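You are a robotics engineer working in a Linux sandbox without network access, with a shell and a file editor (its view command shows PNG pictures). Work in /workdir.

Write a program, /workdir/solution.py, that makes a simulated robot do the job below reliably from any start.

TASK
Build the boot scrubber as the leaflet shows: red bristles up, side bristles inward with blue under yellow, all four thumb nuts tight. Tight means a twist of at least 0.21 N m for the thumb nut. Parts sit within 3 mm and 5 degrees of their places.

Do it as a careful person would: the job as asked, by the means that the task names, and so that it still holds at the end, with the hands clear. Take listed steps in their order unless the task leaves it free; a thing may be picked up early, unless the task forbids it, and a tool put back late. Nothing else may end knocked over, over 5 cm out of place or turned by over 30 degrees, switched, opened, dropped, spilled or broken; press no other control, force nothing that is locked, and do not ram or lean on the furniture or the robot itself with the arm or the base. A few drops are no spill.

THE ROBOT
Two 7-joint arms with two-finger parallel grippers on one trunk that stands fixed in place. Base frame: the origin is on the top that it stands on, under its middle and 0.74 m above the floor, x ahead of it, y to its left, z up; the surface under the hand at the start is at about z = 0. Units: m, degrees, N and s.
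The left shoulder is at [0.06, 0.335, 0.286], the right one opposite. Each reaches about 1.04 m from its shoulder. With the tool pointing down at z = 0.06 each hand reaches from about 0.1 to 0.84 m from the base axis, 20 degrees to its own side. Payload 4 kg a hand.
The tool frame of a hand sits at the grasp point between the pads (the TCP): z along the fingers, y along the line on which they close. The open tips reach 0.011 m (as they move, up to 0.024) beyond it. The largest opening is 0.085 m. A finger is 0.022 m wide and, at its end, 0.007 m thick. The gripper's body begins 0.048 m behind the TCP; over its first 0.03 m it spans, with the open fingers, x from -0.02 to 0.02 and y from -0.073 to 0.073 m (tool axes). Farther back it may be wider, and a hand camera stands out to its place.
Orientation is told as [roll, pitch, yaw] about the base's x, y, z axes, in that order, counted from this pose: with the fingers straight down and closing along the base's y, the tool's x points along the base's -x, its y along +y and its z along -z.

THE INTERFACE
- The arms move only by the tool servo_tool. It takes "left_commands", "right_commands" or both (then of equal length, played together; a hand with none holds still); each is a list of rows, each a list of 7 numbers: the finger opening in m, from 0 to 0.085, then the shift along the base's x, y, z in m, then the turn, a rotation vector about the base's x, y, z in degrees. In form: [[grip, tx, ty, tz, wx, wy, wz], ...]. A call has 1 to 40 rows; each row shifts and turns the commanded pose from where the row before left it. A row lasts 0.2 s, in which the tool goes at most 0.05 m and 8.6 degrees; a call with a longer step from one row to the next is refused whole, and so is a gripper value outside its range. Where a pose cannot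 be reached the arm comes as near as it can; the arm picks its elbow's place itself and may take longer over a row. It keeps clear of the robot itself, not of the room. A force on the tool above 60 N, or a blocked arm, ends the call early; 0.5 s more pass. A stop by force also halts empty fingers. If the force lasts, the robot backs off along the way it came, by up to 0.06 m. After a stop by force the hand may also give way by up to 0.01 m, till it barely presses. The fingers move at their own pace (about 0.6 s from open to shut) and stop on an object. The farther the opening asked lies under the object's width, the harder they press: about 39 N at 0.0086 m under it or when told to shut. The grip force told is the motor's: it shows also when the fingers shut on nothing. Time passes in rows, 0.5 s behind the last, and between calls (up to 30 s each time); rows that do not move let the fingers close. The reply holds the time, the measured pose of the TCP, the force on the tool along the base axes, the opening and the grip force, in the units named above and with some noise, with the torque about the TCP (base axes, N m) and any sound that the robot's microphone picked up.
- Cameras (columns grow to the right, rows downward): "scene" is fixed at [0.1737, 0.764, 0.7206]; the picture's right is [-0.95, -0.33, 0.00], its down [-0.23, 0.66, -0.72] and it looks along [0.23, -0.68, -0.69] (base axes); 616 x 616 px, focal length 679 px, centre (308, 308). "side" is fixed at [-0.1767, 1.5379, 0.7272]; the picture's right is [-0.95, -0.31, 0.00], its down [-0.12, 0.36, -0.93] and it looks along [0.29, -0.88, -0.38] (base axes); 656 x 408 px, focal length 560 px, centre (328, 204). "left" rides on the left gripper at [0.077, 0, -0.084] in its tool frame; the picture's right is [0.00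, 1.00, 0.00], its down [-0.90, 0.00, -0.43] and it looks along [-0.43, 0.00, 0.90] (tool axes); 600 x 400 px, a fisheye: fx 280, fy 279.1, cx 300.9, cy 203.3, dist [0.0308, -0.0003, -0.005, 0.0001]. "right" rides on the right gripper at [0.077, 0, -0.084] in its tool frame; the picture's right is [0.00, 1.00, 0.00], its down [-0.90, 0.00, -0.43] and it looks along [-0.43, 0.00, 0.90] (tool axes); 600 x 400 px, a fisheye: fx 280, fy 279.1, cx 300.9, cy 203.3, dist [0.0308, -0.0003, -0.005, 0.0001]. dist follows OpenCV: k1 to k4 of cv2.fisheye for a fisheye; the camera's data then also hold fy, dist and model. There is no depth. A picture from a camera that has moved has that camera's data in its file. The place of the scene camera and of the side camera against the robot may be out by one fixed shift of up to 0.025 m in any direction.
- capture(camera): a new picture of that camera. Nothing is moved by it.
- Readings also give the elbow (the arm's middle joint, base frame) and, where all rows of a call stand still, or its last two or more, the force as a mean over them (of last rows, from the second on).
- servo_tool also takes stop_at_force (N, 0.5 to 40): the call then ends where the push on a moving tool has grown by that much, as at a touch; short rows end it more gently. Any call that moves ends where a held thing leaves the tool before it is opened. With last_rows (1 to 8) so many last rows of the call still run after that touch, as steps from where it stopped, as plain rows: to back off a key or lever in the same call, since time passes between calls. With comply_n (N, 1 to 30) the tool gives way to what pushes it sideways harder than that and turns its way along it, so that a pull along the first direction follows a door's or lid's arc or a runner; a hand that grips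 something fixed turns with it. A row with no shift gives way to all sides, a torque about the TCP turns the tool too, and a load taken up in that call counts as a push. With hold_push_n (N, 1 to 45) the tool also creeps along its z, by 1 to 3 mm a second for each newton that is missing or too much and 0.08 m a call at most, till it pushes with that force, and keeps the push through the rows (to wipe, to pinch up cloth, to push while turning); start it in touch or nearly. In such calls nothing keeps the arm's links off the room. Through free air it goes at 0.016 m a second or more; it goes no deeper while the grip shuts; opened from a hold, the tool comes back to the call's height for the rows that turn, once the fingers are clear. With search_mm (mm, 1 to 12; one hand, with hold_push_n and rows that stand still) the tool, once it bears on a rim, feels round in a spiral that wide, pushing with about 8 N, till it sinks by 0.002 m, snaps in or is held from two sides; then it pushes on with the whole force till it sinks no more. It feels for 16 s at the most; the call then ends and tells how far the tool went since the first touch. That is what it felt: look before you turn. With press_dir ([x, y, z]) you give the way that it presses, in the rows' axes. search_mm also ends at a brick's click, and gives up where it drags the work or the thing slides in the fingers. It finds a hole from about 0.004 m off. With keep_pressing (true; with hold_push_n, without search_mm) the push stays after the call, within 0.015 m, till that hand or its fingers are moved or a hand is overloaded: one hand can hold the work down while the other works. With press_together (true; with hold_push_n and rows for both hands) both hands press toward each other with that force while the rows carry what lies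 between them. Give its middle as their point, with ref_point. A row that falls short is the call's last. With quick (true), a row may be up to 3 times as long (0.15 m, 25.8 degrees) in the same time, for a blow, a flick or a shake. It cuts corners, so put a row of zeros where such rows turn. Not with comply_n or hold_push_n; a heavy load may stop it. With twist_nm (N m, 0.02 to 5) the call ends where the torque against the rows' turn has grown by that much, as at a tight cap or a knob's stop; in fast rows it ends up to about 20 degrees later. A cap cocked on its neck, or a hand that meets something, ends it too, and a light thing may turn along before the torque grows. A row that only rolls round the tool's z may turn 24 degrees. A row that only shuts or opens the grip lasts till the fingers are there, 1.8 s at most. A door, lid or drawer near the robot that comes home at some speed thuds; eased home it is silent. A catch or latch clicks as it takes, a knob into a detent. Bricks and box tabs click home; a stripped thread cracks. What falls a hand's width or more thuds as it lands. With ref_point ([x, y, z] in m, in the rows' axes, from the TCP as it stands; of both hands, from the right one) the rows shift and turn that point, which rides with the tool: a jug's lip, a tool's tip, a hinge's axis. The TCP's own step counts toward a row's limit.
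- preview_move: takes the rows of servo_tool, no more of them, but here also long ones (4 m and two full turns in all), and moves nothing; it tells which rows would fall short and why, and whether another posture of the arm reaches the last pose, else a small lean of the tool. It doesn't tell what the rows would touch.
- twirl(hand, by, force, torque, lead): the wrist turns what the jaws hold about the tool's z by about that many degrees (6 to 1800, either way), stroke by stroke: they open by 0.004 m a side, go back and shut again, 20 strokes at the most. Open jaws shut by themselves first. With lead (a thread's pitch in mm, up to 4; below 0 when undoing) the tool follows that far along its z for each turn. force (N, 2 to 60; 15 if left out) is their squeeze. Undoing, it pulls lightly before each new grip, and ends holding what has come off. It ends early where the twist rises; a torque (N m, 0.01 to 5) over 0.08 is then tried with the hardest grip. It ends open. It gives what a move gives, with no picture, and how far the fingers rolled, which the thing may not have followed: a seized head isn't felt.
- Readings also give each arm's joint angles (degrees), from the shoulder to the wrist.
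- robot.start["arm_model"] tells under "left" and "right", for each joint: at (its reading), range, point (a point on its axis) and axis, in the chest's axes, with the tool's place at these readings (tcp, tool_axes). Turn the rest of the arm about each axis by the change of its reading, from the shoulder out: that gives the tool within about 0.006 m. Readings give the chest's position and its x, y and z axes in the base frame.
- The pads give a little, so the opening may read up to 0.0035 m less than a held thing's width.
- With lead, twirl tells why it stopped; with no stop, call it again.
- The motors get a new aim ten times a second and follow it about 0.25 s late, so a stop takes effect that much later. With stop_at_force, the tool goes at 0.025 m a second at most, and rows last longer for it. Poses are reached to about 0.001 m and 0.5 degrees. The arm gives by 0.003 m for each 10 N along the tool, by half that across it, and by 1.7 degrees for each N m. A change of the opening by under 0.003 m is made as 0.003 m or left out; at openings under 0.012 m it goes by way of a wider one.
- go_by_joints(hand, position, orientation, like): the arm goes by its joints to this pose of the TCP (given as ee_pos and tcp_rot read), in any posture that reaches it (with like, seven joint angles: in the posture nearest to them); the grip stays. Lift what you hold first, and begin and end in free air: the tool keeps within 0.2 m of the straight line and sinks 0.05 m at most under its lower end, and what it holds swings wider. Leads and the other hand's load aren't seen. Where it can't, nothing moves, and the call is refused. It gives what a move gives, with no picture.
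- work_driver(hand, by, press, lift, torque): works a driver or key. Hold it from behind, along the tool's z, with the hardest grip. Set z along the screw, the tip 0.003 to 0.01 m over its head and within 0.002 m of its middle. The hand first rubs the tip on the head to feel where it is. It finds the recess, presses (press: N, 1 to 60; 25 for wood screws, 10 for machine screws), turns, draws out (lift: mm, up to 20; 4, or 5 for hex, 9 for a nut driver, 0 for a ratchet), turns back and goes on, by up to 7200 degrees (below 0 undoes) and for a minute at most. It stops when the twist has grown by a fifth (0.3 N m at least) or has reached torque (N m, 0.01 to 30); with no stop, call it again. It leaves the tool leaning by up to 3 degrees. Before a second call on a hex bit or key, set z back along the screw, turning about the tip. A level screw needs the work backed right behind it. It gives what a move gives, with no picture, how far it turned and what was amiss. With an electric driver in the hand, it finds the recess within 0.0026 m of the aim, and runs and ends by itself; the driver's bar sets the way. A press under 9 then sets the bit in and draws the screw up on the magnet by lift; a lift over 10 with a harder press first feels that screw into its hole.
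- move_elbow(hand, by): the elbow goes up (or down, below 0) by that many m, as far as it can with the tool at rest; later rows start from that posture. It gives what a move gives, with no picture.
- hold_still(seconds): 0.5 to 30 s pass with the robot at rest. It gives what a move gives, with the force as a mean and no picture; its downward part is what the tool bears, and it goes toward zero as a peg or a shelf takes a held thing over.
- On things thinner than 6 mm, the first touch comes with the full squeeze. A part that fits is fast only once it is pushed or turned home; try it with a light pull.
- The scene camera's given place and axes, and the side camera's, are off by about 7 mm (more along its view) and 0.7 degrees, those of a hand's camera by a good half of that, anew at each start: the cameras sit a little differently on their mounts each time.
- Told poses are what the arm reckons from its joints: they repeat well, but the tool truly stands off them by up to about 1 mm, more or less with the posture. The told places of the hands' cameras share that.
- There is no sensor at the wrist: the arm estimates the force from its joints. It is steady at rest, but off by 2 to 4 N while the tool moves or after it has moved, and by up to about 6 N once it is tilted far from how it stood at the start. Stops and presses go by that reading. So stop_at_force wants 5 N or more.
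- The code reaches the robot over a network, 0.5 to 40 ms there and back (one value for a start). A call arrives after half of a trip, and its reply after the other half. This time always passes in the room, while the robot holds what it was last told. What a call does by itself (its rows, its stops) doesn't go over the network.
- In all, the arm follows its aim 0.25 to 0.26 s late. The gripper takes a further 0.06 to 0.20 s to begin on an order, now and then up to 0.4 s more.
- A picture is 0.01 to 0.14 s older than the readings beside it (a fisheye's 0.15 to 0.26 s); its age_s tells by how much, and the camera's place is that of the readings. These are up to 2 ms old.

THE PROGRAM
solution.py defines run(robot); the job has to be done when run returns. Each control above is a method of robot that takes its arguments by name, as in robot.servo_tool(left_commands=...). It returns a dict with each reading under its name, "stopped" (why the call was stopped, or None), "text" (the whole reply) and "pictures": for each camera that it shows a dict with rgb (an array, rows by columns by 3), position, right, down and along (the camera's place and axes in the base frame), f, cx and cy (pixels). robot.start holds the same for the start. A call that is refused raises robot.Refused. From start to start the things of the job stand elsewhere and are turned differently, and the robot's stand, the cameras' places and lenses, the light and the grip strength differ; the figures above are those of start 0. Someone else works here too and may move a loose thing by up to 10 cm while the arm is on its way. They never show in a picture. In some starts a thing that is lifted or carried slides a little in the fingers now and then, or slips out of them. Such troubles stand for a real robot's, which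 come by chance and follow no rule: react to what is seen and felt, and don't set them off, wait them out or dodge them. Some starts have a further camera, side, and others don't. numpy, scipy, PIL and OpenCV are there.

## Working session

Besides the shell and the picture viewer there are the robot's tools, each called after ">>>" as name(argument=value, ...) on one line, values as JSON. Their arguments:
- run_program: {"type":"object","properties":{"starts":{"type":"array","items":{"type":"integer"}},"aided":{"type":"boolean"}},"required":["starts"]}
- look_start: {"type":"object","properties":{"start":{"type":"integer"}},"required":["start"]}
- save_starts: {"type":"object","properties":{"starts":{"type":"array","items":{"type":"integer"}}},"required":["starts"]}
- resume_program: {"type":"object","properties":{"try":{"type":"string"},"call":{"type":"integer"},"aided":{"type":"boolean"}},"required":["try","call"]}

Start 0 reads:
t: 0.0
left_ee_pos: [0.4436, 0.4838, 0.2941]
left_tcp_rot: [-0.1, 0.1, 0.0]
left_ft_force: [0.0, 0.0, 0.0]
left_wrist_torque: [0.0, 0.0, 0.0]
left_grip_width: 0.0853
left_grip_force: 0.0
left_joint angles: [3.4, 16.6, 34.0, 91.8, -9.6, 74.7, -148.0]
left_elbow: [0.1841, 0.329, 0.6882]
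right_ee_pos: [0.3764, -0.0083, 0.2562]
right_tcp_rot: [0.0, 0.0, -0.1]
right_ft_force: [0.0, 0.0, 0.0]
right_wrist_torque: [0.0, 0.0, 0.0]
right_grip_width: 0.0853
right_grip_force: 0.0
right_joint angles: [44.2, 21.9, -1.6, 88.7, 0.6, 69.4, 133.9]
right_elbow: [0.1759, -0.2239, 0.6759]
chest position: [0.0001, -0.0002, 0.286]
chest axes: [[1.0, -0.0004, 0.0], [0.0004, 1.0, 0.0], [0.0, 0.0, 1.0]]
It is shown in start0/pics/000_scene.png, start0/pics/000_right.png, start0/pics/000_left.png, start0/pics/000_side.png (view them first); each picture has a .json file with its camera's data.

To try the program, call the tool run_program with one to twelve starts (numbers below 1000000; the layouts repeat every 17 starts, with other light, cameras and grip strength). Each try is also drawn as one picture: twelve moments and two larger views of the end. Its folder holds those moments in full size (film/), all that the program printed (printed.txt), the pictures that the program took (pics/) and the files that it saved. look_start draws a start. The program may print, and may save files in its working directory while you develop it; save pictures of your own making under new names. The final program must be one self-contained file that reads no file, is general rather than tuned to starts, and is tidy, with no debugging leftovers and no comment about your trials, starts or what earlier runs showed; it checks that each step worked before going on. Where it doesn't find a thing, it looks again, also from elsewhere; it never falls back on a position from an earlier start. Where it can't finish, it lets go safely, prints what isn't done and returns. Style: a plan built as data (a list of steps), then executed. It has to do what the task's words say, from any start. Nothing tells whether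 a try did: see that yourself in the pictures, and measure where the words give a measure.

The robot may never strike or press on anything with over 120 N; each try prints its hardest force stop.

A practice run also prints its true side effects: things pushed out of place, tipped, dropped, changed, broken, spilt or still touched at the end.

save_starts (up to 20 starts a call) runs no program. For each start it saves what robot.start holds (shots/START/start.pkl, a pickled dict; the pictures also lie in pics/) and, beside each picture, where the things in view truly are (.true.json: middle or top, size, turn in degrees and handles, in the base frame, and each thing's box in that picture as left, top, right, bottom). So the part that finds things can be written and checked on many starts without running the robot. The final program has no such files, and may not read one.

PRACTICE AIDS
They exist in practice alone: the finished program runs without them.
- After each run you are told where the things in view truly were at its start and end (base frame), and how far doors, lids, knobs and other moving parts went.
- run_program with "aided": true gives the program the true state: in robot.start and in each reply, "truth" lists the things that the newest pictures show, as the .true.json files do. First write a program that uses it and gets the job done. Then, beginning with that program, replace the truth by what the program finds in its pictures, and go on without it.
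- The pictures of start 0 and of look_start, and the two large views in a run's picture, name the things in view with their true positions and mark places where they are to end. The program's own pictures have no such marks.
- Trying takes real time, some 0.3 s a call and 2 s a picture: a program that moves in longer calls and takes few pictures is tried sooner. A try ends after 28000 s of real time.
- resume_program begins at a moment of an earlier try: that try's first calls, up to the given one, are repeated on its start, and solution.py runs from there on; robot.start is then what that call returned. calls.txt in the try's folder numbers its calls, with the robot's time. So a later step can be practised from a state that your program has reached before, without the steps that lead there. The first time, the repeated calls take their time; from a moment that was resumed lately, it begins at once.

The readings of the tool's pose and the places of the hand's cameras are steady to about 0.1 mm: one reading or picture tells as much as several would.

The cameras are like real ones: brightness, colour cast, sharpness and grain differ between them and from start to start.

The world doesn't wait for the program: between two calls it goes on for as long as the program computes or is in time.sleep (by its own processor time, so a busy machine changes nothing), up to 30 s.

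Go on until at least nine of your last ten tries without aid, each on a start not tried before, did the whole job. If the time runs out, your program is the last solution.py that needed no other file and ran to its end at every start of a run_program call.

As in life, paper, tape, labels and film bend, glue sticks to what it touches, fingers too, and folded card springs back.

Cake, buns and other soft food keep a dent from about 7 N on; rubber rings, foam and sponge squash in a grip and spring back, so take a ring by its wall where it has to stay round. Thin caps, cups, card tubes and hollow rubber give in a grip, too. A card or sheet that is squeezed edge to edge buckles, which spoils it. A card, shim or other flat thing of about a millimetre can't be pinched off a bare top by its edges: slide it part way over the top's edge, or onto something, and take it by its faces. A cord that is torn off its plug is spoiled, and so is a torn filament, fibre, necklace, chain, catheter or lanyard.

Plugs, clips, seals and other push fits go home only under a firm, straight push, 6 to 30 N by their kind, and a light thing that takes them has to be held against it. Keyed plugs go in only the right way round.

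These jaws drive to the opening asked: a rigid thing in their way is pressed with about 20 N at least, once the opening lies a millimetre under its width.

```bash
cd /workdir; ls -laR . | head -50; cat start0/pics/*.json; nproc; free -g; python3 -V; pip list 2>/dev/null
```

```text
.:
total 16
drwxr-xr-x  4 agent agent 4096 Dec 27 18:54 .
drwxr-xr-x 22 root  root  4096 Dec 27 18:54 ..
drwxr-xr-x  2 agent agent 4096 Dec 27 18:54 pics
drwxr-xr-x  3 agent agent 4096 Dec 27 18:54 start0

./pics:
total 8
drwxr-xr-x 2 agent agent 4096 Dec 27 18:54 .
drwxr-xr-x 4 agent agent 4096 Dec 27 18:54 ..

./start0:
total 12
drwxr-xr-x 3 agent agent 4096 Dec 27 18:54 .
drwxr-xr-x 4 agent agent 4096 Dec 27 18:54 ..
drwxr-xr-x 2 agent agent 4096 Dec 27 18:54 pics

./start0/pics:
total 1712
drwxr-xr-x 2 agent agent   4096 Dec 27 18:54 .
drwxr-xr-x 3 agent agent   4096 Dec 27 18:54 ..
-rw-r--r-- 1 agent agent    272 Jan  1  1970 000_left.json
-rw-r--r-- 1 agent agent 382460 Jan  1  1970 000_left.png
-rw-r--r-- 1 agent agent    269 Jan  1  1970 000_right.json
-rw-r--r-- 1 agent agent 382268 Jan  1  1970 000_right.png
-rw-r--r-- 1 agent agent    197 Jan  1  1970 000_scene.json
-rw-r--r-- 1 agent agent 536956 Jan  1  1970 000_scene.png
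-rw-r--r-- 1 agent agent    199 Jan  1  1970 000_side.json
-rw-r--r-- 1 agent agent 414832 Jan  1  1970 000_side.png
{"position": [0.3678, 0.4843, 0.3784], "right": [0.0007, 1.0, -0.0034], "down": [0.9028, 0.0009, 0.4301], "along": [0.4301, -0.0034, -0.9028], "f": 280.0, "cx": 300.9, "cy": 203.3, "fy": 279.1, "dist": [0.0308, -0.0003, -0.005, 0.0001], "model": "fisheye", "age_s": 0.231}{"position": [0.2995, -0.0076, 0.341], "right": [0.0032, 1.0, -0.002], "down": [0.9021, -0.002, 0.4314], "along": [0.4314, -0.0032, -0.9021], "f": 280.0, "cx": 300.9, "cy": 203.3, "fy": 279.1, "dist": [0.0308, -0.0003, -0.005, 0.0001], "model": "fisheye", "age_s": 0.2}{"position": [0.1737, 0.764, 0.7206], "right": [-0.9454, -0.326, 0.0], "down": [-0.2261, 0.6557, -0.7204], "along": [0.2348, -0.6811, -0.6935], "f": 678.9, "cx": 308.0, "cy": 308.0, "age_s": 0.042}{"position": [-0.1767, 1.5379, 0.7272], "right": [-0.9499, -0.3127, 0.0], "down": [-0.1181, 0.3587, -0.926], "along": [0.2895, -0.8795, -0.3776], "f": 560.5, "cx": 328.0, "cy": 204.0, "age_s": 0.042}2
               total        used        free      shared  buff/cache   available
Mem:               3           0           3           0           0           3
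Swap:              0           0           0
Python 3.13.15
```

View /workdir/start0/pics/000_scene.png

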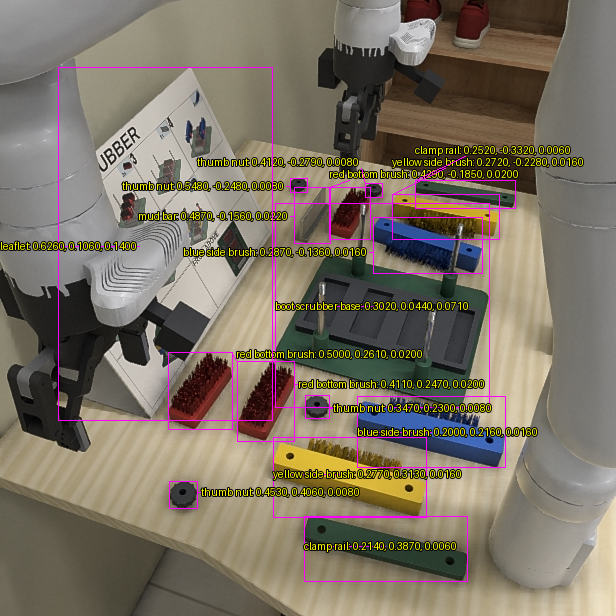

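View /workdir/start0/pics/000_right.png

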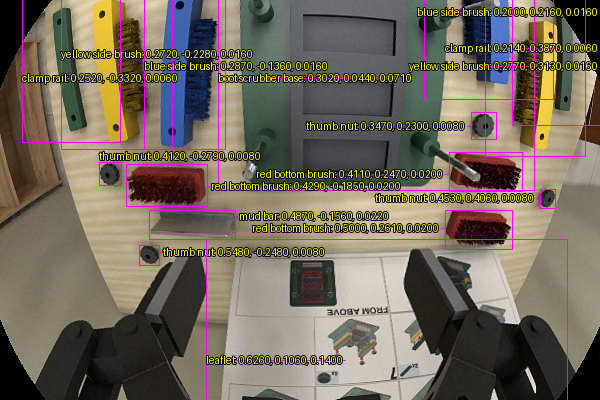

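View /workdir/start0/pics/000_left.png

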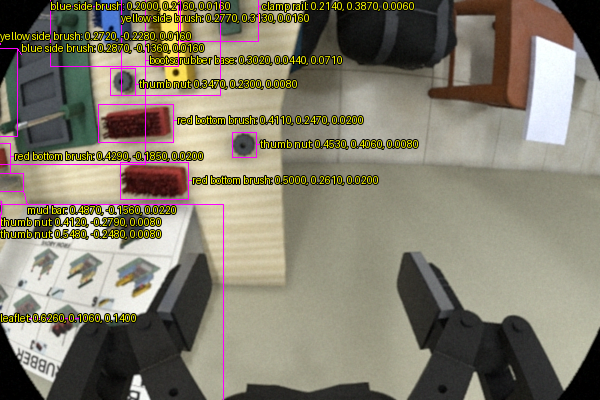

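View /workdir/start0/pics/000_side.png

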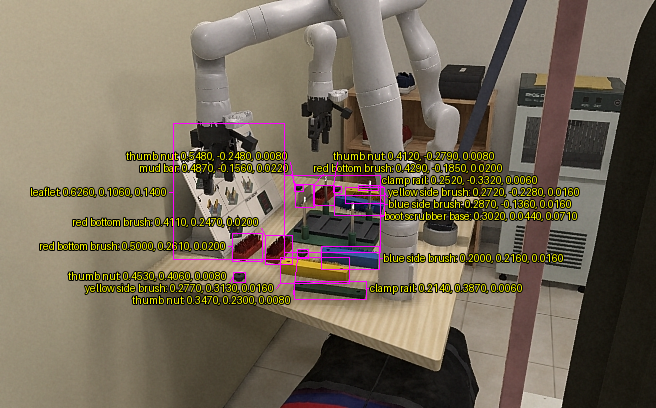

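>>> save_starts(starts=[0,1,2,3,4,5,6,7,8,9,10,11,12,13,14,15,16])

```text
shots/0: start.pkl, pics/000_scene.true.json, pics/000_right.true.json, pics/000_left.true.json, pics/000_side.true.json
shots/1: start.pkl, pics/000_scene.true.json, pics/000_right.true.json, pics/000_left.true.json, pics/000_side.true.json
shots/2: start.pkl, pics/000_scene.true.json, pics/000_right.true.json, pics/000_left.true.json, pics/000_side.true.json
shots/3: start.pkl, pics/000_scene.true.json, pics/000_right.true.json, pics/000_left.true.json, pics/000_side.true.json
shots/4: start.pkl, pics/000_scene.true.json, pics/000_right.true.json, pics/000_left.true.json, pics/000_side.true.json
shots/5: start.pkl, pics/000_scene.true.json, pics/000_right.true.json, pics/000_left.true.json, pics/000_side.true.json
shots/6: start.pkl, pics/000_scene.true.json, pics/000_right.true.json, pics/000_left.true.json, pics/000_side.true.json
shots/7: start.pkl, pics/000_scene.true.json, pics/000_right.true.json, pics/000_left.true.json, pics/000_side.true.json
shots/8: start.pkl, pics/000_scene.true.json, pics/000_right.true.json, pics/000_left.true.json, pics/000_side.true.json
shots/9: start.pkl, pics/000_scene.true.json, pics/000_right.true.json, pics/000_left.true.json, pics/000_side.true.json
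shots/10: start.pkl, pics/000_scene.true.json, pics/000_right.true.json, pics/000_left.true.json, pics/000_side.true.json
shots/11: start.pkl, pics/000_scene.true.json, pics/000_right.true.json, pics/000_left.true.json, pics/000_side.true.json
shots/12: start.pkl, pics/000_scene.true.json, pics/000_right.true.json, pics/000_left.true.json, pics/000_side.true.json
shots/13: start.pkl, pics/000_scene.true.json, pics/000_right.true.json, pics/000_left.true.json, pics/000_side.true.json
shots/14: start.pkl, pics/000_scene.true.json, pics/000_right.true.json, pics/000_left.true.json, pics/000_side.true.json
shots/15: start.pkl, pics/000_scene.true.json, pics/000_right.true.json, pics/000_left.true.json, pics/000_side.true.json
shots/16: start.pkl, pics/000_scene.true.json, pics/000_right.true.json, pics/000_left.true.json, pics/000_side.true.json
```

```bash
cd /workdir; ls -R shots | head -40; cat shots/0/pics/*scene.true.json; python3 -c "
import numpy, scipy, cv2, PIL
print(numpy.__version__, scipy.__version__, cv2.__version__, PIL.__version__)
import pickle
s=pickle.load(open('shots/0/start.pkl','rb'))
for k,v in s.items():
    if k!='pictures': print(k, v)
"
```

```text
shots:
0
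1
10
11
12
13
14
15
16
2
3
4
5
6
7
8
9

shots/0:
pics
start.pkl

shots/0/pics:
000_left.json
000_left.png
000_left.true.json
000_right.json
000_right.png
000_right.true.json
000_scene.json
000_scene.png
000_scene.true.json
000_side.json
000_side.png
000_side.true.json

shots/1:
pics
start.pkl
{"time_s": 0.0, "things": [{"name": "boot scrubber base", "centre": [0.302, 0.044, 0.071], "size": [0.24, 0.27, 0.141], "yaw": -90.0, "tilt": 0, "foot_top_z": [0.0, 0.141], "box": [275, 203, 489, 407]}, {"name": "red bottom brush", "centre": [0.411, 0.247, 0.02], "size": [0.1, 0.04, 0.039], "yaw": -92.0, "tilt": 0, "foot_top_z": [0.0, 0.039], "box": [237, 361, 294, 441]}, {"name": "red bottom brush", "centre": [0.429, -0.185, 0.02], "size": [0.1, 0.04, 0.039], "yaw": -94.0, "tilt": 0, "foot_top_z": [0.0, 0.039], "box": [329, 187, 370, 239]}, {"name": "red bottom brush", "centre": [0.5, 0.261, 0.02], "size": [0.1, 0.04, 0.039], "yaw": -95.0, "tilt": 0, "foot_top_z": [0.0, 0.039], "box": [168, 352, 232, 429]}, {"name": "mud bar", "centre": [0.487, -0.156, 0.022], "size": [0.11, 0.024, 0.044], "yaw": -93.0, "tilt": 0, "foot_top_z": [0.0, 0.044], "box": [294, 187, 330, 243]}, {"name": "blue side brush", "centre": [0.2, 0.216, 0.016], "size": [0.052, 0.18, 0.032], "yaw": -87.0, "tilt": 0, "foot_top_z": [0.0, 0.032], "box": [357, 396, 505, 467]}, {"name": "yellow side brush", "centre": [0.277, 0.313, 0.016], "size": [0.052, 0.18, 0.032], "yaw": -88.0, "tilt": 0, "foot_top_z": [0.0, 0.032], "box": [273, 437, 426, 517]}, {"name": "clamp rail", "centre": [0.214, 0.387, 0.006], "size": [0.028, 0.18, 0.012], "yaw": -85.0, "tilt": 0, "foot_top_z": [0.0, 0.012], "box": [304, 516, 467, 581]}, {"name": "blue side brush", "centre": [0.287, -0.136, 0.016], "size": [0.052, 0.18, 0.032], "yaw": 82.0,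 "tilt": 0, "foot_top_z": [0.0, 0.032], "box": [373, 217, 482, 273]}, {"name": "yellow side brush", "centre": [0.272, -0.228, 0.016], "size": [0.052, 0.18, 0.032], "yaw": 92.0, "tilt": 0, "foot_top_z": [0.0, 0.032], "box": [392, 194, 499, 239]}, {"name": "clamp rail", "centre": [0.252, -0.332, 0.006], "size": [0.028, 0.18, 0.012], "yaw": -85.0, "tilt": 0, "foot_top_z": [0.0, 0.012], "box": [415, 180, 515, 208]}, {"name": "thumb nut", "centre": [0.347, 0.23, 0.008], "size": [0.031, 0.031, 0.016], "yaw": -129.0, "tilt": 0, "foot_top_z": [0.0, 0.016], "box": [305, 395, 329, 418]}, {"name": "thumb nut", "centre": [0.453, 0.406, 0.008], "size": [0.031, 0.031, 0.016], "yaw": -86.0, "tilt": 0, "foot_top_z": [0.0, 0.016], "box": [169, 481, 197, 508]}, {"name": "thumb nut", "centre": [0.412, -0.279, 0.008], "size": [0.031, 0.031, 0.016], "yaw": -76.0, "tilt": 0, "foot_top_z": [0.0, 0.016], "box": [365, 183, 382, 197]}, {"name": "thumb nut", "centre": [0.548, -0.248, 0.008], "size": [0.031, 0.031, 0.016], "yaw": -89.0, "tilt": 0, "foot_top_z": [0.0, 0.016], "box": [290, 178, 307, 192]}, {"name": "leaflet", "centre": [0.626, 0.106, 0.14], "size": [0.42, 0.165, 0.279], "yaw": -90.0, "tilt": 0, "foot_top_z": [0.0, 0.279], "box": [58, 67, 272, 420]}]}2.3.5 1.16.1 4.12.0 12.3.0
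stopped None
text t: 0.0
left_ee_pos: [0.4436, 0.4838, 0.2941]
left_tcp_rot: [-0.1, 0.1, 0.0]
left_ft_force: [0.0, 0.0, 0.0]
left_wrist_torque: [0.0, 0.0, 0.0]
left_grip_width: 0.0853
left_grip_force: 0.0
left_joint angles: [3.4, 16.6, 34.0, 91.8, -9.6, 74.7, -148.0]
left_elbow: [0.1841, 0.329, 0.6882]
right_ee_pos: [0.3764, -0.0083, 0.2562]
right_tcp_rot: [0.0, 0.0, -0.1]
right_ft_force: [0.0, 0.0, 0.0]
right_wrist_torque: [0.0, 0.0, 0.0]
right_grip_width: 0.0853
right_grip_force: 0.0
right_joint angles: [44.2, 21.9, -1.6, 88.7, 0.6, 69.4, 133.9]
right_elbow: [0.1759, -0.2239, 0.6759]
chest position: [0.0001, -0.0002, 0.286]
chest axes: [[1.0, -0.0004, 0.0], [0.0004, 1.0, 0.0], [0.0, 0.0, 1.0]]
t 0.0
left_ee_pos [0.4436, 0.4838, 0.2941]
left_tcp_rot [-0.1, 0.1, 0.0]
left_ft_force [0.0, 0.0, 0.0]
left_wrist_torque [0.0, 0.0, 0.0]
left_grip_width 0.0853
left_grip_force 0.0
left_joint angles [3.4, 16.6, 34.0, 91.8, -9.6, 74.7, -148.0]
left_elbow [0.1841, 0.329, 0.6882]
right_ee_pos [0.3764, -0.0083, 0.2562]
right_tcp_rot [0.0, 0.0, -0.1]
right_ft_force [0.0, 0.0, 0.0]
right_wrist_torque [0.0, 0.0, 0.0]
right_grip_width 0.0853
right_grip_force 0.0
right_joint angles [44.2, 21.9, -1.6, 88.7, 0.6, 69.4, 133.9]
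right_elbow [0.1759, -0.2239, 0.6759]
chest position [0.0001, -0.0002, 0.286]
chest axes [[1.0, -0.0004, 0.0], [0.0004, 1.0, 0.0], [0.0, 0.0, 1.0]]
arm_model {'left': {'at': [3.42, 16.56, 34.04, 91.78, -9.56, 74.66, -147.95], 'range': [[-175.0, 175.0], [-126.0, 126.0], [-175.0, 175.0], [2.0, 145.0], [-175.0, 175.0], [-117.0, 117.0], [-175.0, 175.0]], 'point': [[0.06, 0.33, -0.1283], [0.0603, 0.3354, 0.0], [0.1206, 0.3382, 0.2017], [0.1835, 0.3291, 0.4023], [0.3569, 0.4303, 0.3459], [0.4435, 0.4844, 0.3177], [0.4435, 0.484, 0.1503]], 'axis': [[0.0, 0.0, -1.0], [0.0596, 0.9982, 0.0], [0.2846, -0.017, 0.9585], [-0.4863, 0.8591, 0.1596], [0.8169, 0.5118, -0.2659], [-0.531, 0.8474, -0.0005], [-0.0009, -0.0011, -1.0]], 'slides': [False, False, False, False, False, False, False], 'tcp': [0.4434, 0.4839, 0.0082], 'tool_axes': [[-1.0, -0.0004, 0.0009], [-0.0004, 1.0, -0.0011], [-0.0009, -0.0011, -1.0]]}, 'right': {'at': [44.24, 21.91, -1.58, 88.67, 0.65, 69.37, 133.95], 'range': [[-175.0, 175.0], [-126.0, 126.0], [-175.0, 175.0], [2.0, 145.0], [-175.0, 175.0], [-117.0, 117.0], [-175.0, 175.0]], 'point': [[0.06, -0.33, -0.1283], [0.0637, -0.3339, 0.0], [0.1245, -0.2836, 0.1952], [0.1762, -0.2244, 0.3905], [0.3073, -0.0798, 0.3173], [0.3762, -0.0084, 0.28], [0.3762, -0.0082, 0.1126]], 'axis': [[0.0, 0.0, 1.0], [-0.6976, 0.7165, 0.0], [-0.2674, -0.2604, -0.9277], [-0.7157, 0.6984, 0.0103], [-0.6513, -0.6726, 0.3515], [-0.7185, 0.6956, -0.0003], [-0.0008, -0.0004, 1.0]], 'slides': [False, False, False, False, False, False, False], 'tcp': [0.3763, -0.0082, -0.0295], 'tool_axes': [[-1.0, 0.0022, -0.0008], [0.0022, 1.0, 0.0004], [0.0008, 0.0004, -1.0]]}}
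```

```bash
cd /workdir; mkdir -p dev; cat > dev/m.py <<'E'
import cv2, numpy as np, sys
def montage(files, out, cols, scale=1.0):
    ims=[cv2.imread(f) if isinstance(f,str) else f for f in files]
    ims=[cv2.resize(i,None,fx=scale,fy=scale,interpolation=cv2.INTER_AREA if scale<1 else cv2.INTER_CUBIC) for i in ims]
    h=max(i.shape[0] for i in ims); w=max(i.shape[1] for i in ims)
    rows=(len(ims)+cols-1)//cols
    M=np.zeros((rows*h,cols*w,3),np.uint8)
    for k,i in enumerate(ims):
        M[(k//cols)*h:(k//cols)*h+i.shape[0],(k%cols)*w:(k%cols)*w+i.shape[1]]=i
    cv2.imwrite(out,M)
if __name__=='__main__':
    montage(sys.argv[4:],sys.argv[1],int(sys.argv[2]),float(sys.argv[3]))
E
python3 dev/m.py dev/a.png 3 1 shots/{0,1,2,3,4,5}/pics/000_scene.png
python3 dev/m.py dev/b.png 3 1 shots/{0,1,2,3,4,5,6,7,8}/pics/000_right.png
python3 - <<'E'
import json,glob,pickle
for s in range(17):
    d={}
    for f in glob.glob(f'shots/{s}/pics/*.true.json'):
        for t in json.load(open(f))['things']:
            d[(t['name'],tuple(t['centre']))]=t
    st=pickle.load(open(f'shots/{s}/start.pkl','rb'))
    print('---',s,len(d),st['left_ee_pos'],st['right_ee_pos'],st['chest position'],{k:(v['rgb'].shape,v['position'],v['f']) for k,v in st['pictures'].items() if k in('scene','left')})
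    print('; '.join(f"{k[0][:6]} {k[1][0]:.3f},{k[1][1]:.3f} {t['yaw']:.0f}" for k,t in sorted(d.items())))
E
```

```text
--- 0 16 [0.4436, 0.4838, 0.2941] [0.3764, -0.0083, 0.2562] [0.0001, -0.0002, 0.286] {'scene': ((616, 616, 3), array([0.1737, 0.764 , 0.7206]), 678.9), 'left': ((400, 600, 3), array([0.3678, 0.4843, 0.3784]), 280.0)}
blue s 0.200,0.216 -87; blue s 0.287,-0.136 82; boot s 0.302,0.044 -90; clamp  0.214,0.387 -85; clamp  0.252,-0.332 -85; leafle 0.626,0.106 -90; mud ba 0.487,-0.156 -93; red bo 0.411,0.247 -92; red bo 0.429,-0.185 -94; red bo 0.500,0.261 -95; thumb  0.347,0.230 -129; thumb  0.412,-0.279 -76; thumb  0.453,0.406 -86; thumb  0.548,-0.248 -89; yellow 0.272,-0.228 92; yellow 0.277,0.313 -88
--- 1 16 [0.4403, 0.3188, 0.2648] [0.4469, -0.1084, 0.296] [-0.0, -0.0001, 0.2858] {'scene': ((616, 616, 3), array([0.0122, 0.4839, 0.8974]), 599.2), 'left': ((400, 600, 3), array([0.3621, 0.3189, 0.3488]), 280.0)}
blue s 0.256,-0.179 80; blue s 0.288,0.182 -90; boot s 0.336,0.007 -88; clamp  0.255,-0.377 -93; clamp  0.259,0.353 -93; leafle 0.625,0.048 -91; mud ba 0.496,-0.226 -96; red bo 0.433,0.201 -99; red bo 0.443,-0.213 -91; red bo 0.499,0.214 -93; thumb  0.379,0.288 -80; thumb  0.399,-0.306 -114; thumb  0.512,-0.345 -119; thumb  0.552,0.327 -99; yellow 0.235,-0.285 87; yellow 0.238,0.263 -86
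--- 2 16 [0.4083, 0.426, 0.3087] [0.3763, 0.0175, 0.3252] [0.0002, -0.0001, 0.2858] {'scene': ((616, 616, 3), array([-0.786 ,  1.0588,  0.964 ]), 846.2), 'left': ((400, 600, 3), array([0.3309, 0.4258, 0.3933]), 280.0)}
blue s 0.209,0.229 -93; blue s 0.223,-0.120 89; boot s 0.314,0.051 -93; clamp  0.174,0.418 -101; clamp  0.244,-0.299 -84; leafle 0.569,-0.007 -90; mud ba 0.428,-0.148 -85; red bo 0.360,-0.174 -81; red bo 0.376,0.270 -97; red bo 0.449,0.250 -91; thumb  0.317,0.413 -113; thumb  0.381,-0.282 -73; thumb  0.473,0.363 -90; thumb  0.497,-0.253 -86; yellow 0.186,-0.201 92; yellow 0.242,0.320 -87
--- 3 16 [0.4469, 0.3097, 0.3333] [0.4561, -0.0582, 0.2528] [-0.0, -0.0, 0.2857] {'scene': ((616, 616, 3), array([ 0.1219, -0.7255,  0.6121]), 648.6), 'left': ((400, 600, 3), array([0.3694, 0.3107, 0.4175]), 280.0)}
blue s 0.252,0.176 -84; blue s 0.269,-0.187 85; boot s 0.333,0.003 -91; clamp  0.225,-0.348 -87; clamp  0.378,0.374 -93; leafle 0.624,-0.036 -91; mud ba 0.494,-0.201 -96; red bo 0.416,0.205 -77; red bo 0.427,-0.188 -96; red bo 0.489,0.200 -89; thumb  0.402,0.291 -90; thumb  0.406,-0.340 -121; thumb  0.545,0.301 -77; thumb  0.551,-0.316 -72; yellow 0.269,-0.278 95; yellow 0.273,0.285 -82
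--- 4 16 [0.4405, 0.4467, 0.2952] [0.3761, -0.0115, 0.2678] [0.0002, 0.0, 0.2859] {'scene': ((616, 616, 3), array([ 0.5275, -0.9236,  0.8412]), 846.2), 'left': ((400, 600, 3), array([0.364 , 0.4477, 0.3795]), 280.0)}
blue s 0.172,0.232 -94; blue s 0.182,-0.138 94; boot s 0.304,0.051 -85; clamp  0.197,0.395 -84; clamp  0.302,-0.322 -91; leafle 0.574,0.042 -92; mud ba 0.433,-0.161 -90; red bo 0.375,-0.160 -90; red bo 0.389,0.254 -92; red bo 0.447,0.250 -90; thumb  0.380,0.371 -57; thumb  0.382,-0.246 -95; thumb  0.500,0.360 -116; thumb  0.564,-0.225 -67; yellow 0.235,0.318 -86; yellow 0.239,-0.231 85
--- 5 16 [0.5022, 0.3772, 0.3077] [0.3763, -0.0015, 0.2898] [0.0, -0.0004, 0.2859] {'scene': ((616, 616, 3), array([ 0.3803, -0.5729,  0.8559]), 653.9), 'left': ((400, 600, 3), array([0.425 , 0.3783, 0.3918]), 280.0)}
blue s 0.236,-0.148 90; blue s 0.282,0.219 -93; boot s 0.315,0.044 -94; clamp  0.242,-0.320 -85; clamp  0.272,0.383 -79; leafle 0.627,0.051 -90; mud ba 0.499,-0.179 -85; red bo 0.413,-0.177 -95; red bo 0.424,0.244 -88; red bo 0.504,0.232 -86; thumb  0.394,-0.322 -69; thumb  0.401,0.355 -91; thumb  0.483,-0.277 -61; thumb  0.569,0.365 -123; yellow 0.227,0.300 -97; yellow 0.241,-0.246 88
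--- 6 16 [0.528, 0.4994, 0.2701] [0.3761, 0.0076, 0.3082] [-0.0001, 0.0001, 0.2859] {'scene': ((616, 616, 3), array([-0.3245,  0.8597,  1.0355]), 664.1), 'left': ((400, 600, 3), array([0.4504, 0.5003, 0.3542]), 280.0)}
blue s 0.215,0.227 -89; blue s 0.242,-0.146 92; boot s 0.294,0.044 -97; clamp  0.223,0.424 -66; clamp  0.232,-0.332 -101; leafle 0.572,0.003 -91; mud ba 0.432,-0.167 -85; red bo 0.375,-0.160 -90; red bo 0.381,0.275 -88; red bo 0.441,0.266 -89; thumb  0.354,-0.262 -103; thumb  0.370,0.367 -67; thumb  0.414,-0.274 -87; thumb  0.505,0.325 -80; yellow 0.203,-0.239 86; yellow 0.226,0.315 -81
--- 7 16 [0.4733, 0.4363, 0.2433] [0.3752, -0.0257, 0.3273] [-0.0, 0.0, 0.2859] {'scene': ((616, 616, 3), array([0.198 , 0.6992, 0.7728]), 646.2), 'left': ((400, 600, 3), array([0.3965, 0.4358, 0.3278]), 280.0)}
blue s 0.230,-0.134 90; blue s 0.234,0.231 -86; boot s 0.270,0.046 -83; clamp  0.211,0.420 -112; clamp  0.336,-0.338 -90; leafle 0.574,0.045 -90; mud ba 0.449,-0.180 -84; red bo 0.387,0.251 -86; red bo 0.396,-0.164 -91; red bo 0.454,0.264 -87; thumb  0.365,-0.254 -77; thumb  0.381,0.365 -102; thumb  0.443,0.404 -115; thumb  0.505,-0.239 -85; yellow 0.235,-0.233 96; yellow 0.243,0.327 -91
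--- 8 16 [0.4151, 0.3514, 0.2813] [0.3763, 0.0027, 0.2627] [-0.0001, -0.0001, 0.2857] {'scene': ((616, 616, 3), array([ 0.2568, -1.0206,  0.8158]), 846.2), 'left': ((400, 600, 3), array([0.337 , 0.351 , 0.3655]), 280.0)}
blue s 0.201,-0.141 91; blue s 0.246,0.218 -84; boot s 0.236,0.038 -85; clamp  0.222,-0.317 -93; clamp  0.354,0.421 -94; leafle 0.572,0.013 -91; mud ba 0.435,-0.112 -81; red bo 0.372,-0.179 -98; red bo 0.388,0.239 -87; red bo 0.447,0.250 -90; thumb  0.364,-0.286 -111; thumb  0.381,0.358 -72; thumb  0.438,0.335 -75; thumb  0.459,-0.288 -62; yellow 0.209,-0.239 80; yellow 0.226,0.340 -84
--- 9 16 [0.4762, 0.4731, 0.3235] [0.3759, 0.0173, 0.323] [-0.0, 0.0, 0.2857] {'scene': ((616, 616, 3), array([ 0.3671, -0.5496,  0.8495]), 609.9), 'left': ((400, 600, 3), array([0.398 , 0.4735, 0.4077]), 280.0)}
blue s 0.205,0.227 -90; blue s 0.221,-0.142 85; boot s 0.292,0.045 -87; clamp  0.305,-0.343 -88; clamp  0.318,0.429 -82; leafle 0.569,0.024 -91; mud ba 0.442,-0.177 -95; red bo 0.366,-0.158 -78; red bo 0.380,0.245 -94; red bo 0.441,0.247 -88; thumb  0.355,0.347 -73; thumb  0.372,-0.278 -102; thumb  0.500,-0.282 -114; thumb  0.543,0.312 -74; yellow 0.210,-0.253 93; yellow 0.218,0.351 -88
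--- 10 16 [0.4825, 0.5339, 0.2558] [0.3756, 0.0242, 0.2733] [-0.0002, 0.0001, 0.286] {'scene': ((616, 616, 3), array([ 0.5417, -0.4215,  0.8839]), 713.6), 'left': ((400, 600, 3), array([0.4067, 0.5346, 0.3401]), 280.0)}
blue s 0.231,0.233 -86; blue s 0.280,-0.134 90; boot s 0.327,0.042 -96; clamp  0.332,0.424 -88; clamp  0.395,-0.325 -94; leafle 0.620,-0.038 -89; mud ba 0.493,-0.165 -86; red bo 0.395,0.248 -100; red bo 0.435,-0.173 -86; red bo 0.474,0.254 -99; thumb  0.400,-0.272 -96; thumb  0.422,0.352 -73; thumb  0.467,-0.257 -96; thumb  0.540,0.371 -76; yellow 0.245,0.345 -86; yellow 0.273,-0.221 83
--- 11 16 [0.4438, 0.4432, 0.2609] [0.3726, -0.0533, 0.3348] [-0.0, 0.0001, 0.2858] {'scene': ((616, 616, 3), array([ 0.3494, -0.6272,  0.7374]), 661.7), 'left': ((400, 600, 3), array([0.3674, 0.4425, 0.345 ]), 280.0)}
blue s 0.254,0.237 -89; blue s 0.255,-0.138 85; boot s 0.303,0.041 -94; clamp  0.207,0.389 -93; clamp  0.229,-0.308 -92; leafle 0.631,0.016 -90; mud ba 0.501,-0.108 -100; red bo 0.428,0.271 -96; red bo 0.440,-0.173 -91; red bo 0.503,0.242 -78; thumb  0.405,0.393 -91; thumb  0.428,-0.271 -57; thumb  0.454,-0.331 -88; thumb  0.513,0.345 -99; yellow 0.259,-0.219 87; yellow 0.293,0.316 -84
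--- 12 16 [0.4684, 0.4418, 0.258] [0.4524, -0.081, 0.308] [-0.0, -0.0, 0.2857] {'scene': ((616, 616, 3), array([0.1062, 0.7215, 0.6963]), 614.5), 'left': ((400, 600, 3), array([0.3921, 0.4408, 0.3424]), 280.0)}
blue s 0.264,-0.135 88; blue s 0.271,0.220 -92; boot s 0.300,0.041 -94; clamp  0.306,-0.342 -89; clamp  0.362,0.431 -94; leafle 0.619,0.045 -90; mud ba 0.495,-0.158 -101; red bo 0.434,-0.157 -88; red bo 0.438,0.254 -91; red bo 0.497,0.250 -90; thumb  0.422,-0.271 -90; thumb  0.437,0.368 -83; thumb  0.514,-0.284 -98; thumb  0.592,0.323 -109; yellow 0.290,-0.232 97; yellow 0.293,0.330 -110
--- 13 16 [0.4279, 0.4743, 0.3394] [0.3746, -0.0335, 0.3185] [0.0001, 0.0, 0.2856] {'scene': ((616, 616, 3), array([0.1948, 1.1147, 0.8442]), 846.2), 'left': ((400, 600, 3), array([0.3518, 0.4757, 0.4239]), 280.0)}
blue s 0.183,0.226 -96; blue s 0.226,-0.137 89; boot s 0.276,0.044 -86; clamp  0.208,-0.294 -85; clamp  0.220,0.404 -107; leafle 0.574,0.045 -90; mud ba 0.456,-0.141 -87; red bo 0.356,0.277 -91; red bo 0.371,-0.183 -88; red bo 0.442,0.266 -77; thumb  0.339,-0.319 -103; thumb  0.351,0.401 -63; thumb  0.504,0.369 -95; thumb  0.506,-0.262 -76; yellow 0.215,-0.218 97; yellow 0.219,0.311 -88
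--- 14 16 [0.4515, 0.5714, 0.2587] [0.3751, 0.0261, 0.2834] [0.0, -0.0001, 0.2857] {'scene': ((616, 616, 3), array([-0.4409,  0.9119,  0.918 ]), 846.2), 'left': ((400, 600, 3), array([0.3753, 0.5711, 0.3433]), 280.0)}
blue s 0.180,-0.126 100; blue s 0.240,0.233 -91; boot s 0.327,0.058 -89; clamp  0.216,0.391 -86; clamp  0.224,-0.280 -86; leafle 0.574,0.045 -90; mud ba 0.440,-0.147 -85; red bo 0.367,0.250 -89; red bo 0.386,-0.167 -88; red bo 0.432,0.256 -82; thumb  0.374,-0.300 -68; thumb  0.382,0.377 -114; thumb  0.442,-0.283 -97; thumb  0.453,0.379 -68; yellow 0.228,0.316 -96; yellow 0.230,-0.217 90
--- 15 16 [0.4511, 0.4359, 0.2516] [0.3758, -0.0022, 0.2668] [0.0, 0.0001, 0.2857] {'scene': ((616, 616, 3), array([ 0.4128, -0.9641,  0.8666]), 846.2), 'left': ((400, 600, 3), array([0.3748, 0.4352, 0.336 ]), 280.0)}
blue s 0.239,0.224 -98; blue s 0.282,-0.143 92; boot s 0.337,0.038 -87; clamp  0.240,0.413 -85; clamp  0.311,-0.320 -87; leafle 0.624,0.045 -90; mud ba 0.503,-0.180 -96; red bo 0.432,-0.188 -86; red bo 0.432,0.255 -78; red bo 0.501,0.260 -87; thumb  0.420,-0.270 -90; thumb  0.431,0.360 -104; thumb  0.553,0.354 -56; thumb  0.604,-0.237 -55; yellow 0.224,0.323 -92; yellow 0.240,-0.226 92
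--- 16 16 [0.4819, 0.4681, 0.255] [0.3766, 0.0084, 0.3118] [0.0002, 0.0002, 0.286] {'scene': ((616, 616, 3), array([-0.2346,  0.603 ,  1.139 ]), 694.3), 'left': ((400, 600, 3), array([0.4057, 0.4691, 0.3392]), 280.0)}
blue s 0.265,-0.140 87; blue s 0.266,0.230 -93; boot s 0.332,0.044 -91; clamp  0.280,-0.312 -74; clamp  0.338,0.418 -85; leafle 0.628,0.060 -90; mud ba 0.506,-0.125 -92; red bo 0.425,-0.184 -90; red bo 0.434,0.238 -95; red bo 0.501,0.277 -84; thumb  0.423,0.325 -94; thumb  0.428,-0.296 -97; thumb  0.573,0.315 -66; thumb  0.584,-0.212 -116; yellow 0.274,-0.220 88; yellow 0.295,0.343 -91
```

View /workdir/dev/a.png

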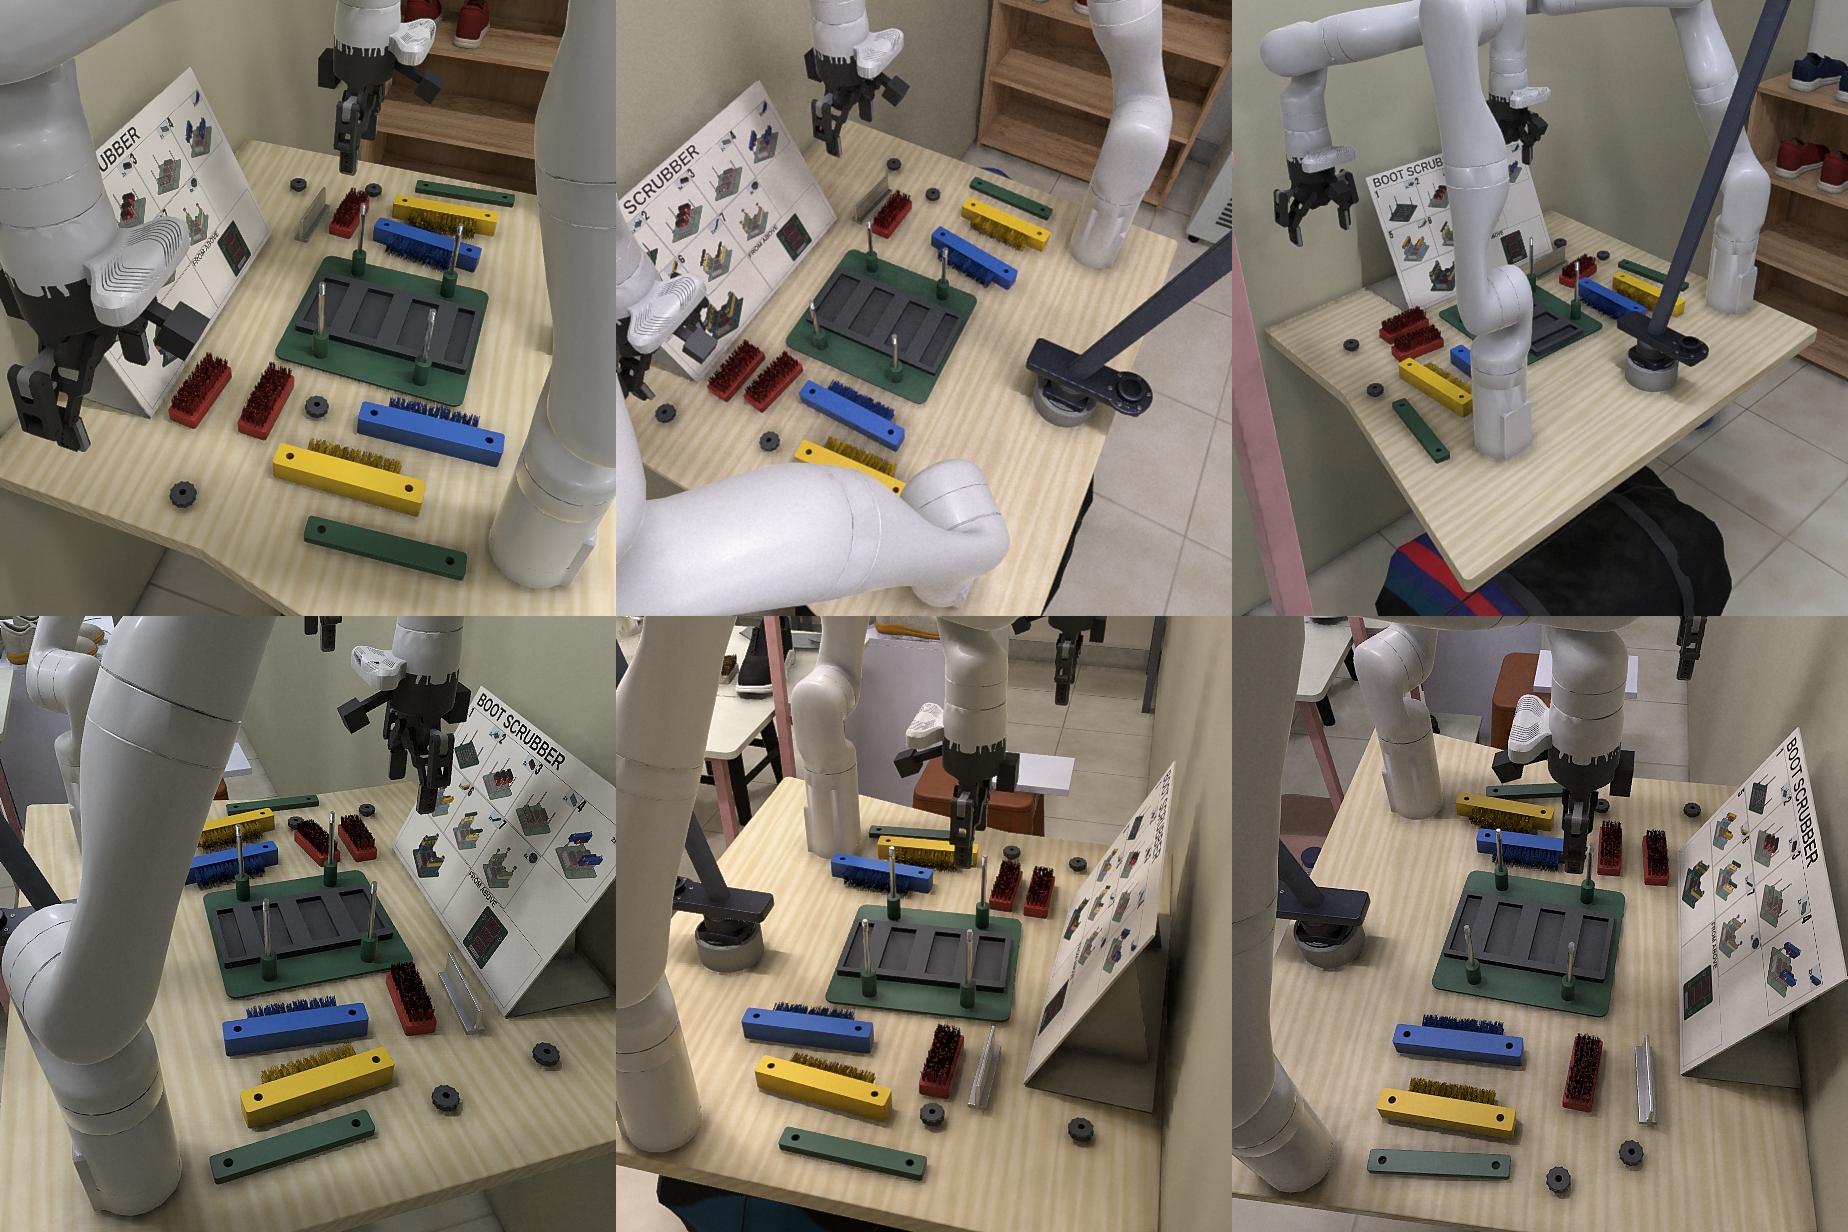

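View /workdir/dev/b.png

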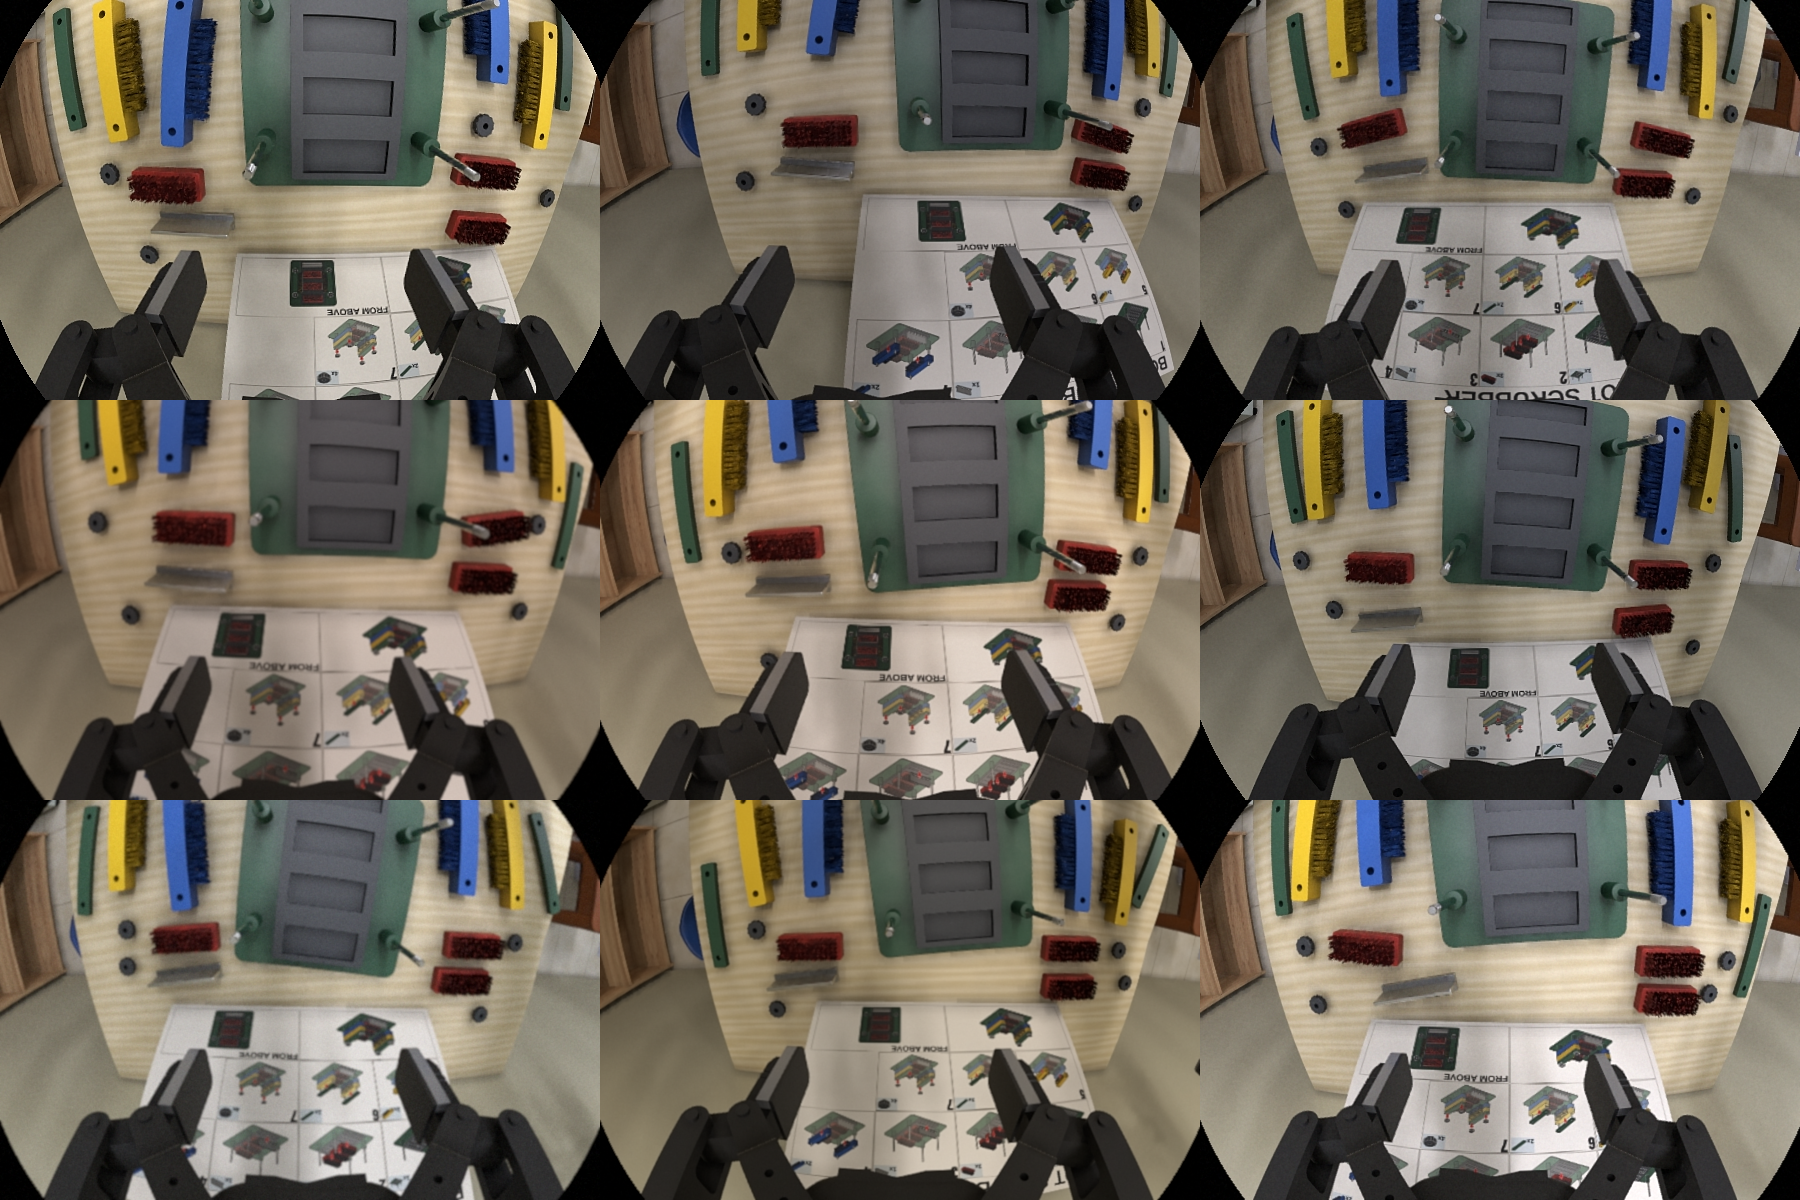

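```bash
cd /workdir; cat > dev/lib0.py <<'E'
import numpy as np, cv2, pickle, os
from scipy.spatial.transform import Rotation as Rot
R0=np.diag([-1.,1.,-1.])
def rpy(r): return Rot.from_euler('xyz',r,degrees=True)
class Arm:
    def __init__(s,robot,hand):
        s.robot=robot; s.hand=hand; s.last=robot.start
        s.p=np.array(robot.start[hand+'_ee_pos']); s.r=rpy(robot.start[hand+'_tcp_rot']); s.g=min(0.085,robot.start[hand+'_grip_width'])
    def rows(s,p=None,r=None,g=None,step=0.045,ang=8.0,n=None):
        p=s.p if p is None else np.array(p,float); r=s.r if r is None else (r if isinstance(r,Rot) else rpy(r)); g=s.g if g is None else g
        d=p-s.p; w=(r*s.r.inv()).as_rotvec(degrees=True)
        n=n or int(max(1,np.ceil(np.linalg.norm(d)/step),np.ceil(np.linalg.norm(w)/ang)))
        s.p,s.r,s.g=p,r,g
        return [[float(g)]+[float(x) for x in d/n]+[float(x) for x in w/n]]*n
    def send(s,rows,**k):
        for i in range(0,len(rows),40):
            s.last=s.robot.servo_tool(**{s.hand+'_commands':rows[i:i+40]},**k)
        return s.last
    def go(s,p=None,r=None,g=None,step=0.045,n=None,settle=0,**k):
        rows=s.rows(p,r,g,step,n=n); rows+= [[s.g,0,0,0,0,0,0]]*settle
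        o=s.send(rows,**k); s.show(); return o
    def sync(s):
        s.p=np.array(s.last[s.hand+'_ee_pos']); s.r=rpy(s.last[s.hand+'_tcp_rot'])
    def show(s,tag=''):
        o=s.last;h=s.hand
        print(tag,h,'t',o['t'],'cmd',np.round(s.p,4),'pos',o[h+'_ee_pos'],o[h+'_tcp_rot'],'F',o[h+'_ft_force'],'T',o[h+'_wrist_torque'],'w',o[h+'_grip_width'],o[h+'_grip_force'],'stop',o['stopped'],flush=True)
    def snap(s,name):
        o=s.robot.capture(camera=s.hand)
        pickle.dump(o,open(name+'.pkl','wb'))
        cv2.imwrite(name+'.png',o['pictures'][s.hand]['rgb'][:,:,::-1])
        return o
E
cat dev/lib0.py > solution.py; cat >> solution.py <<'E'
def run(robot):
    print(os.getcwd(), os.listdir('.'))
    print(robot.start.keys()); print(robot.start['truth'])
    R=Arm(robot,'right'); L=Arm(robot,'left')
    lf=np.array([0.626,0.106,0.14])
    o=R.go([0.38,0.0,0.28],[0,-35,0],settle=1)
    print(o['text'], o.keys(), o['pictures'].keys())
    k=0
    n=np.array([-0.861,0,0.509]); up=np.array([0.509,0,0.861])
    for v in (0.08,0.0,-0.07):
        for y in ((-0.14,-0.05,0.05,0.14) if v!=0 else (0.14,0.05,-0.05,-0.14)):
            c=lf+up*v+np.array([0,y,0])+n*0.165
            r=rpy([0,-35,0])
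            p=c-r.apply(R0@np.array([0.077,0,-0.084]))+up*0.02
            R.go(p,r,settle=2); o=R.snap(f'leaf{k}'); k+=1
    print(o['text'],o.keys())
E
```

```text
(no output)
```

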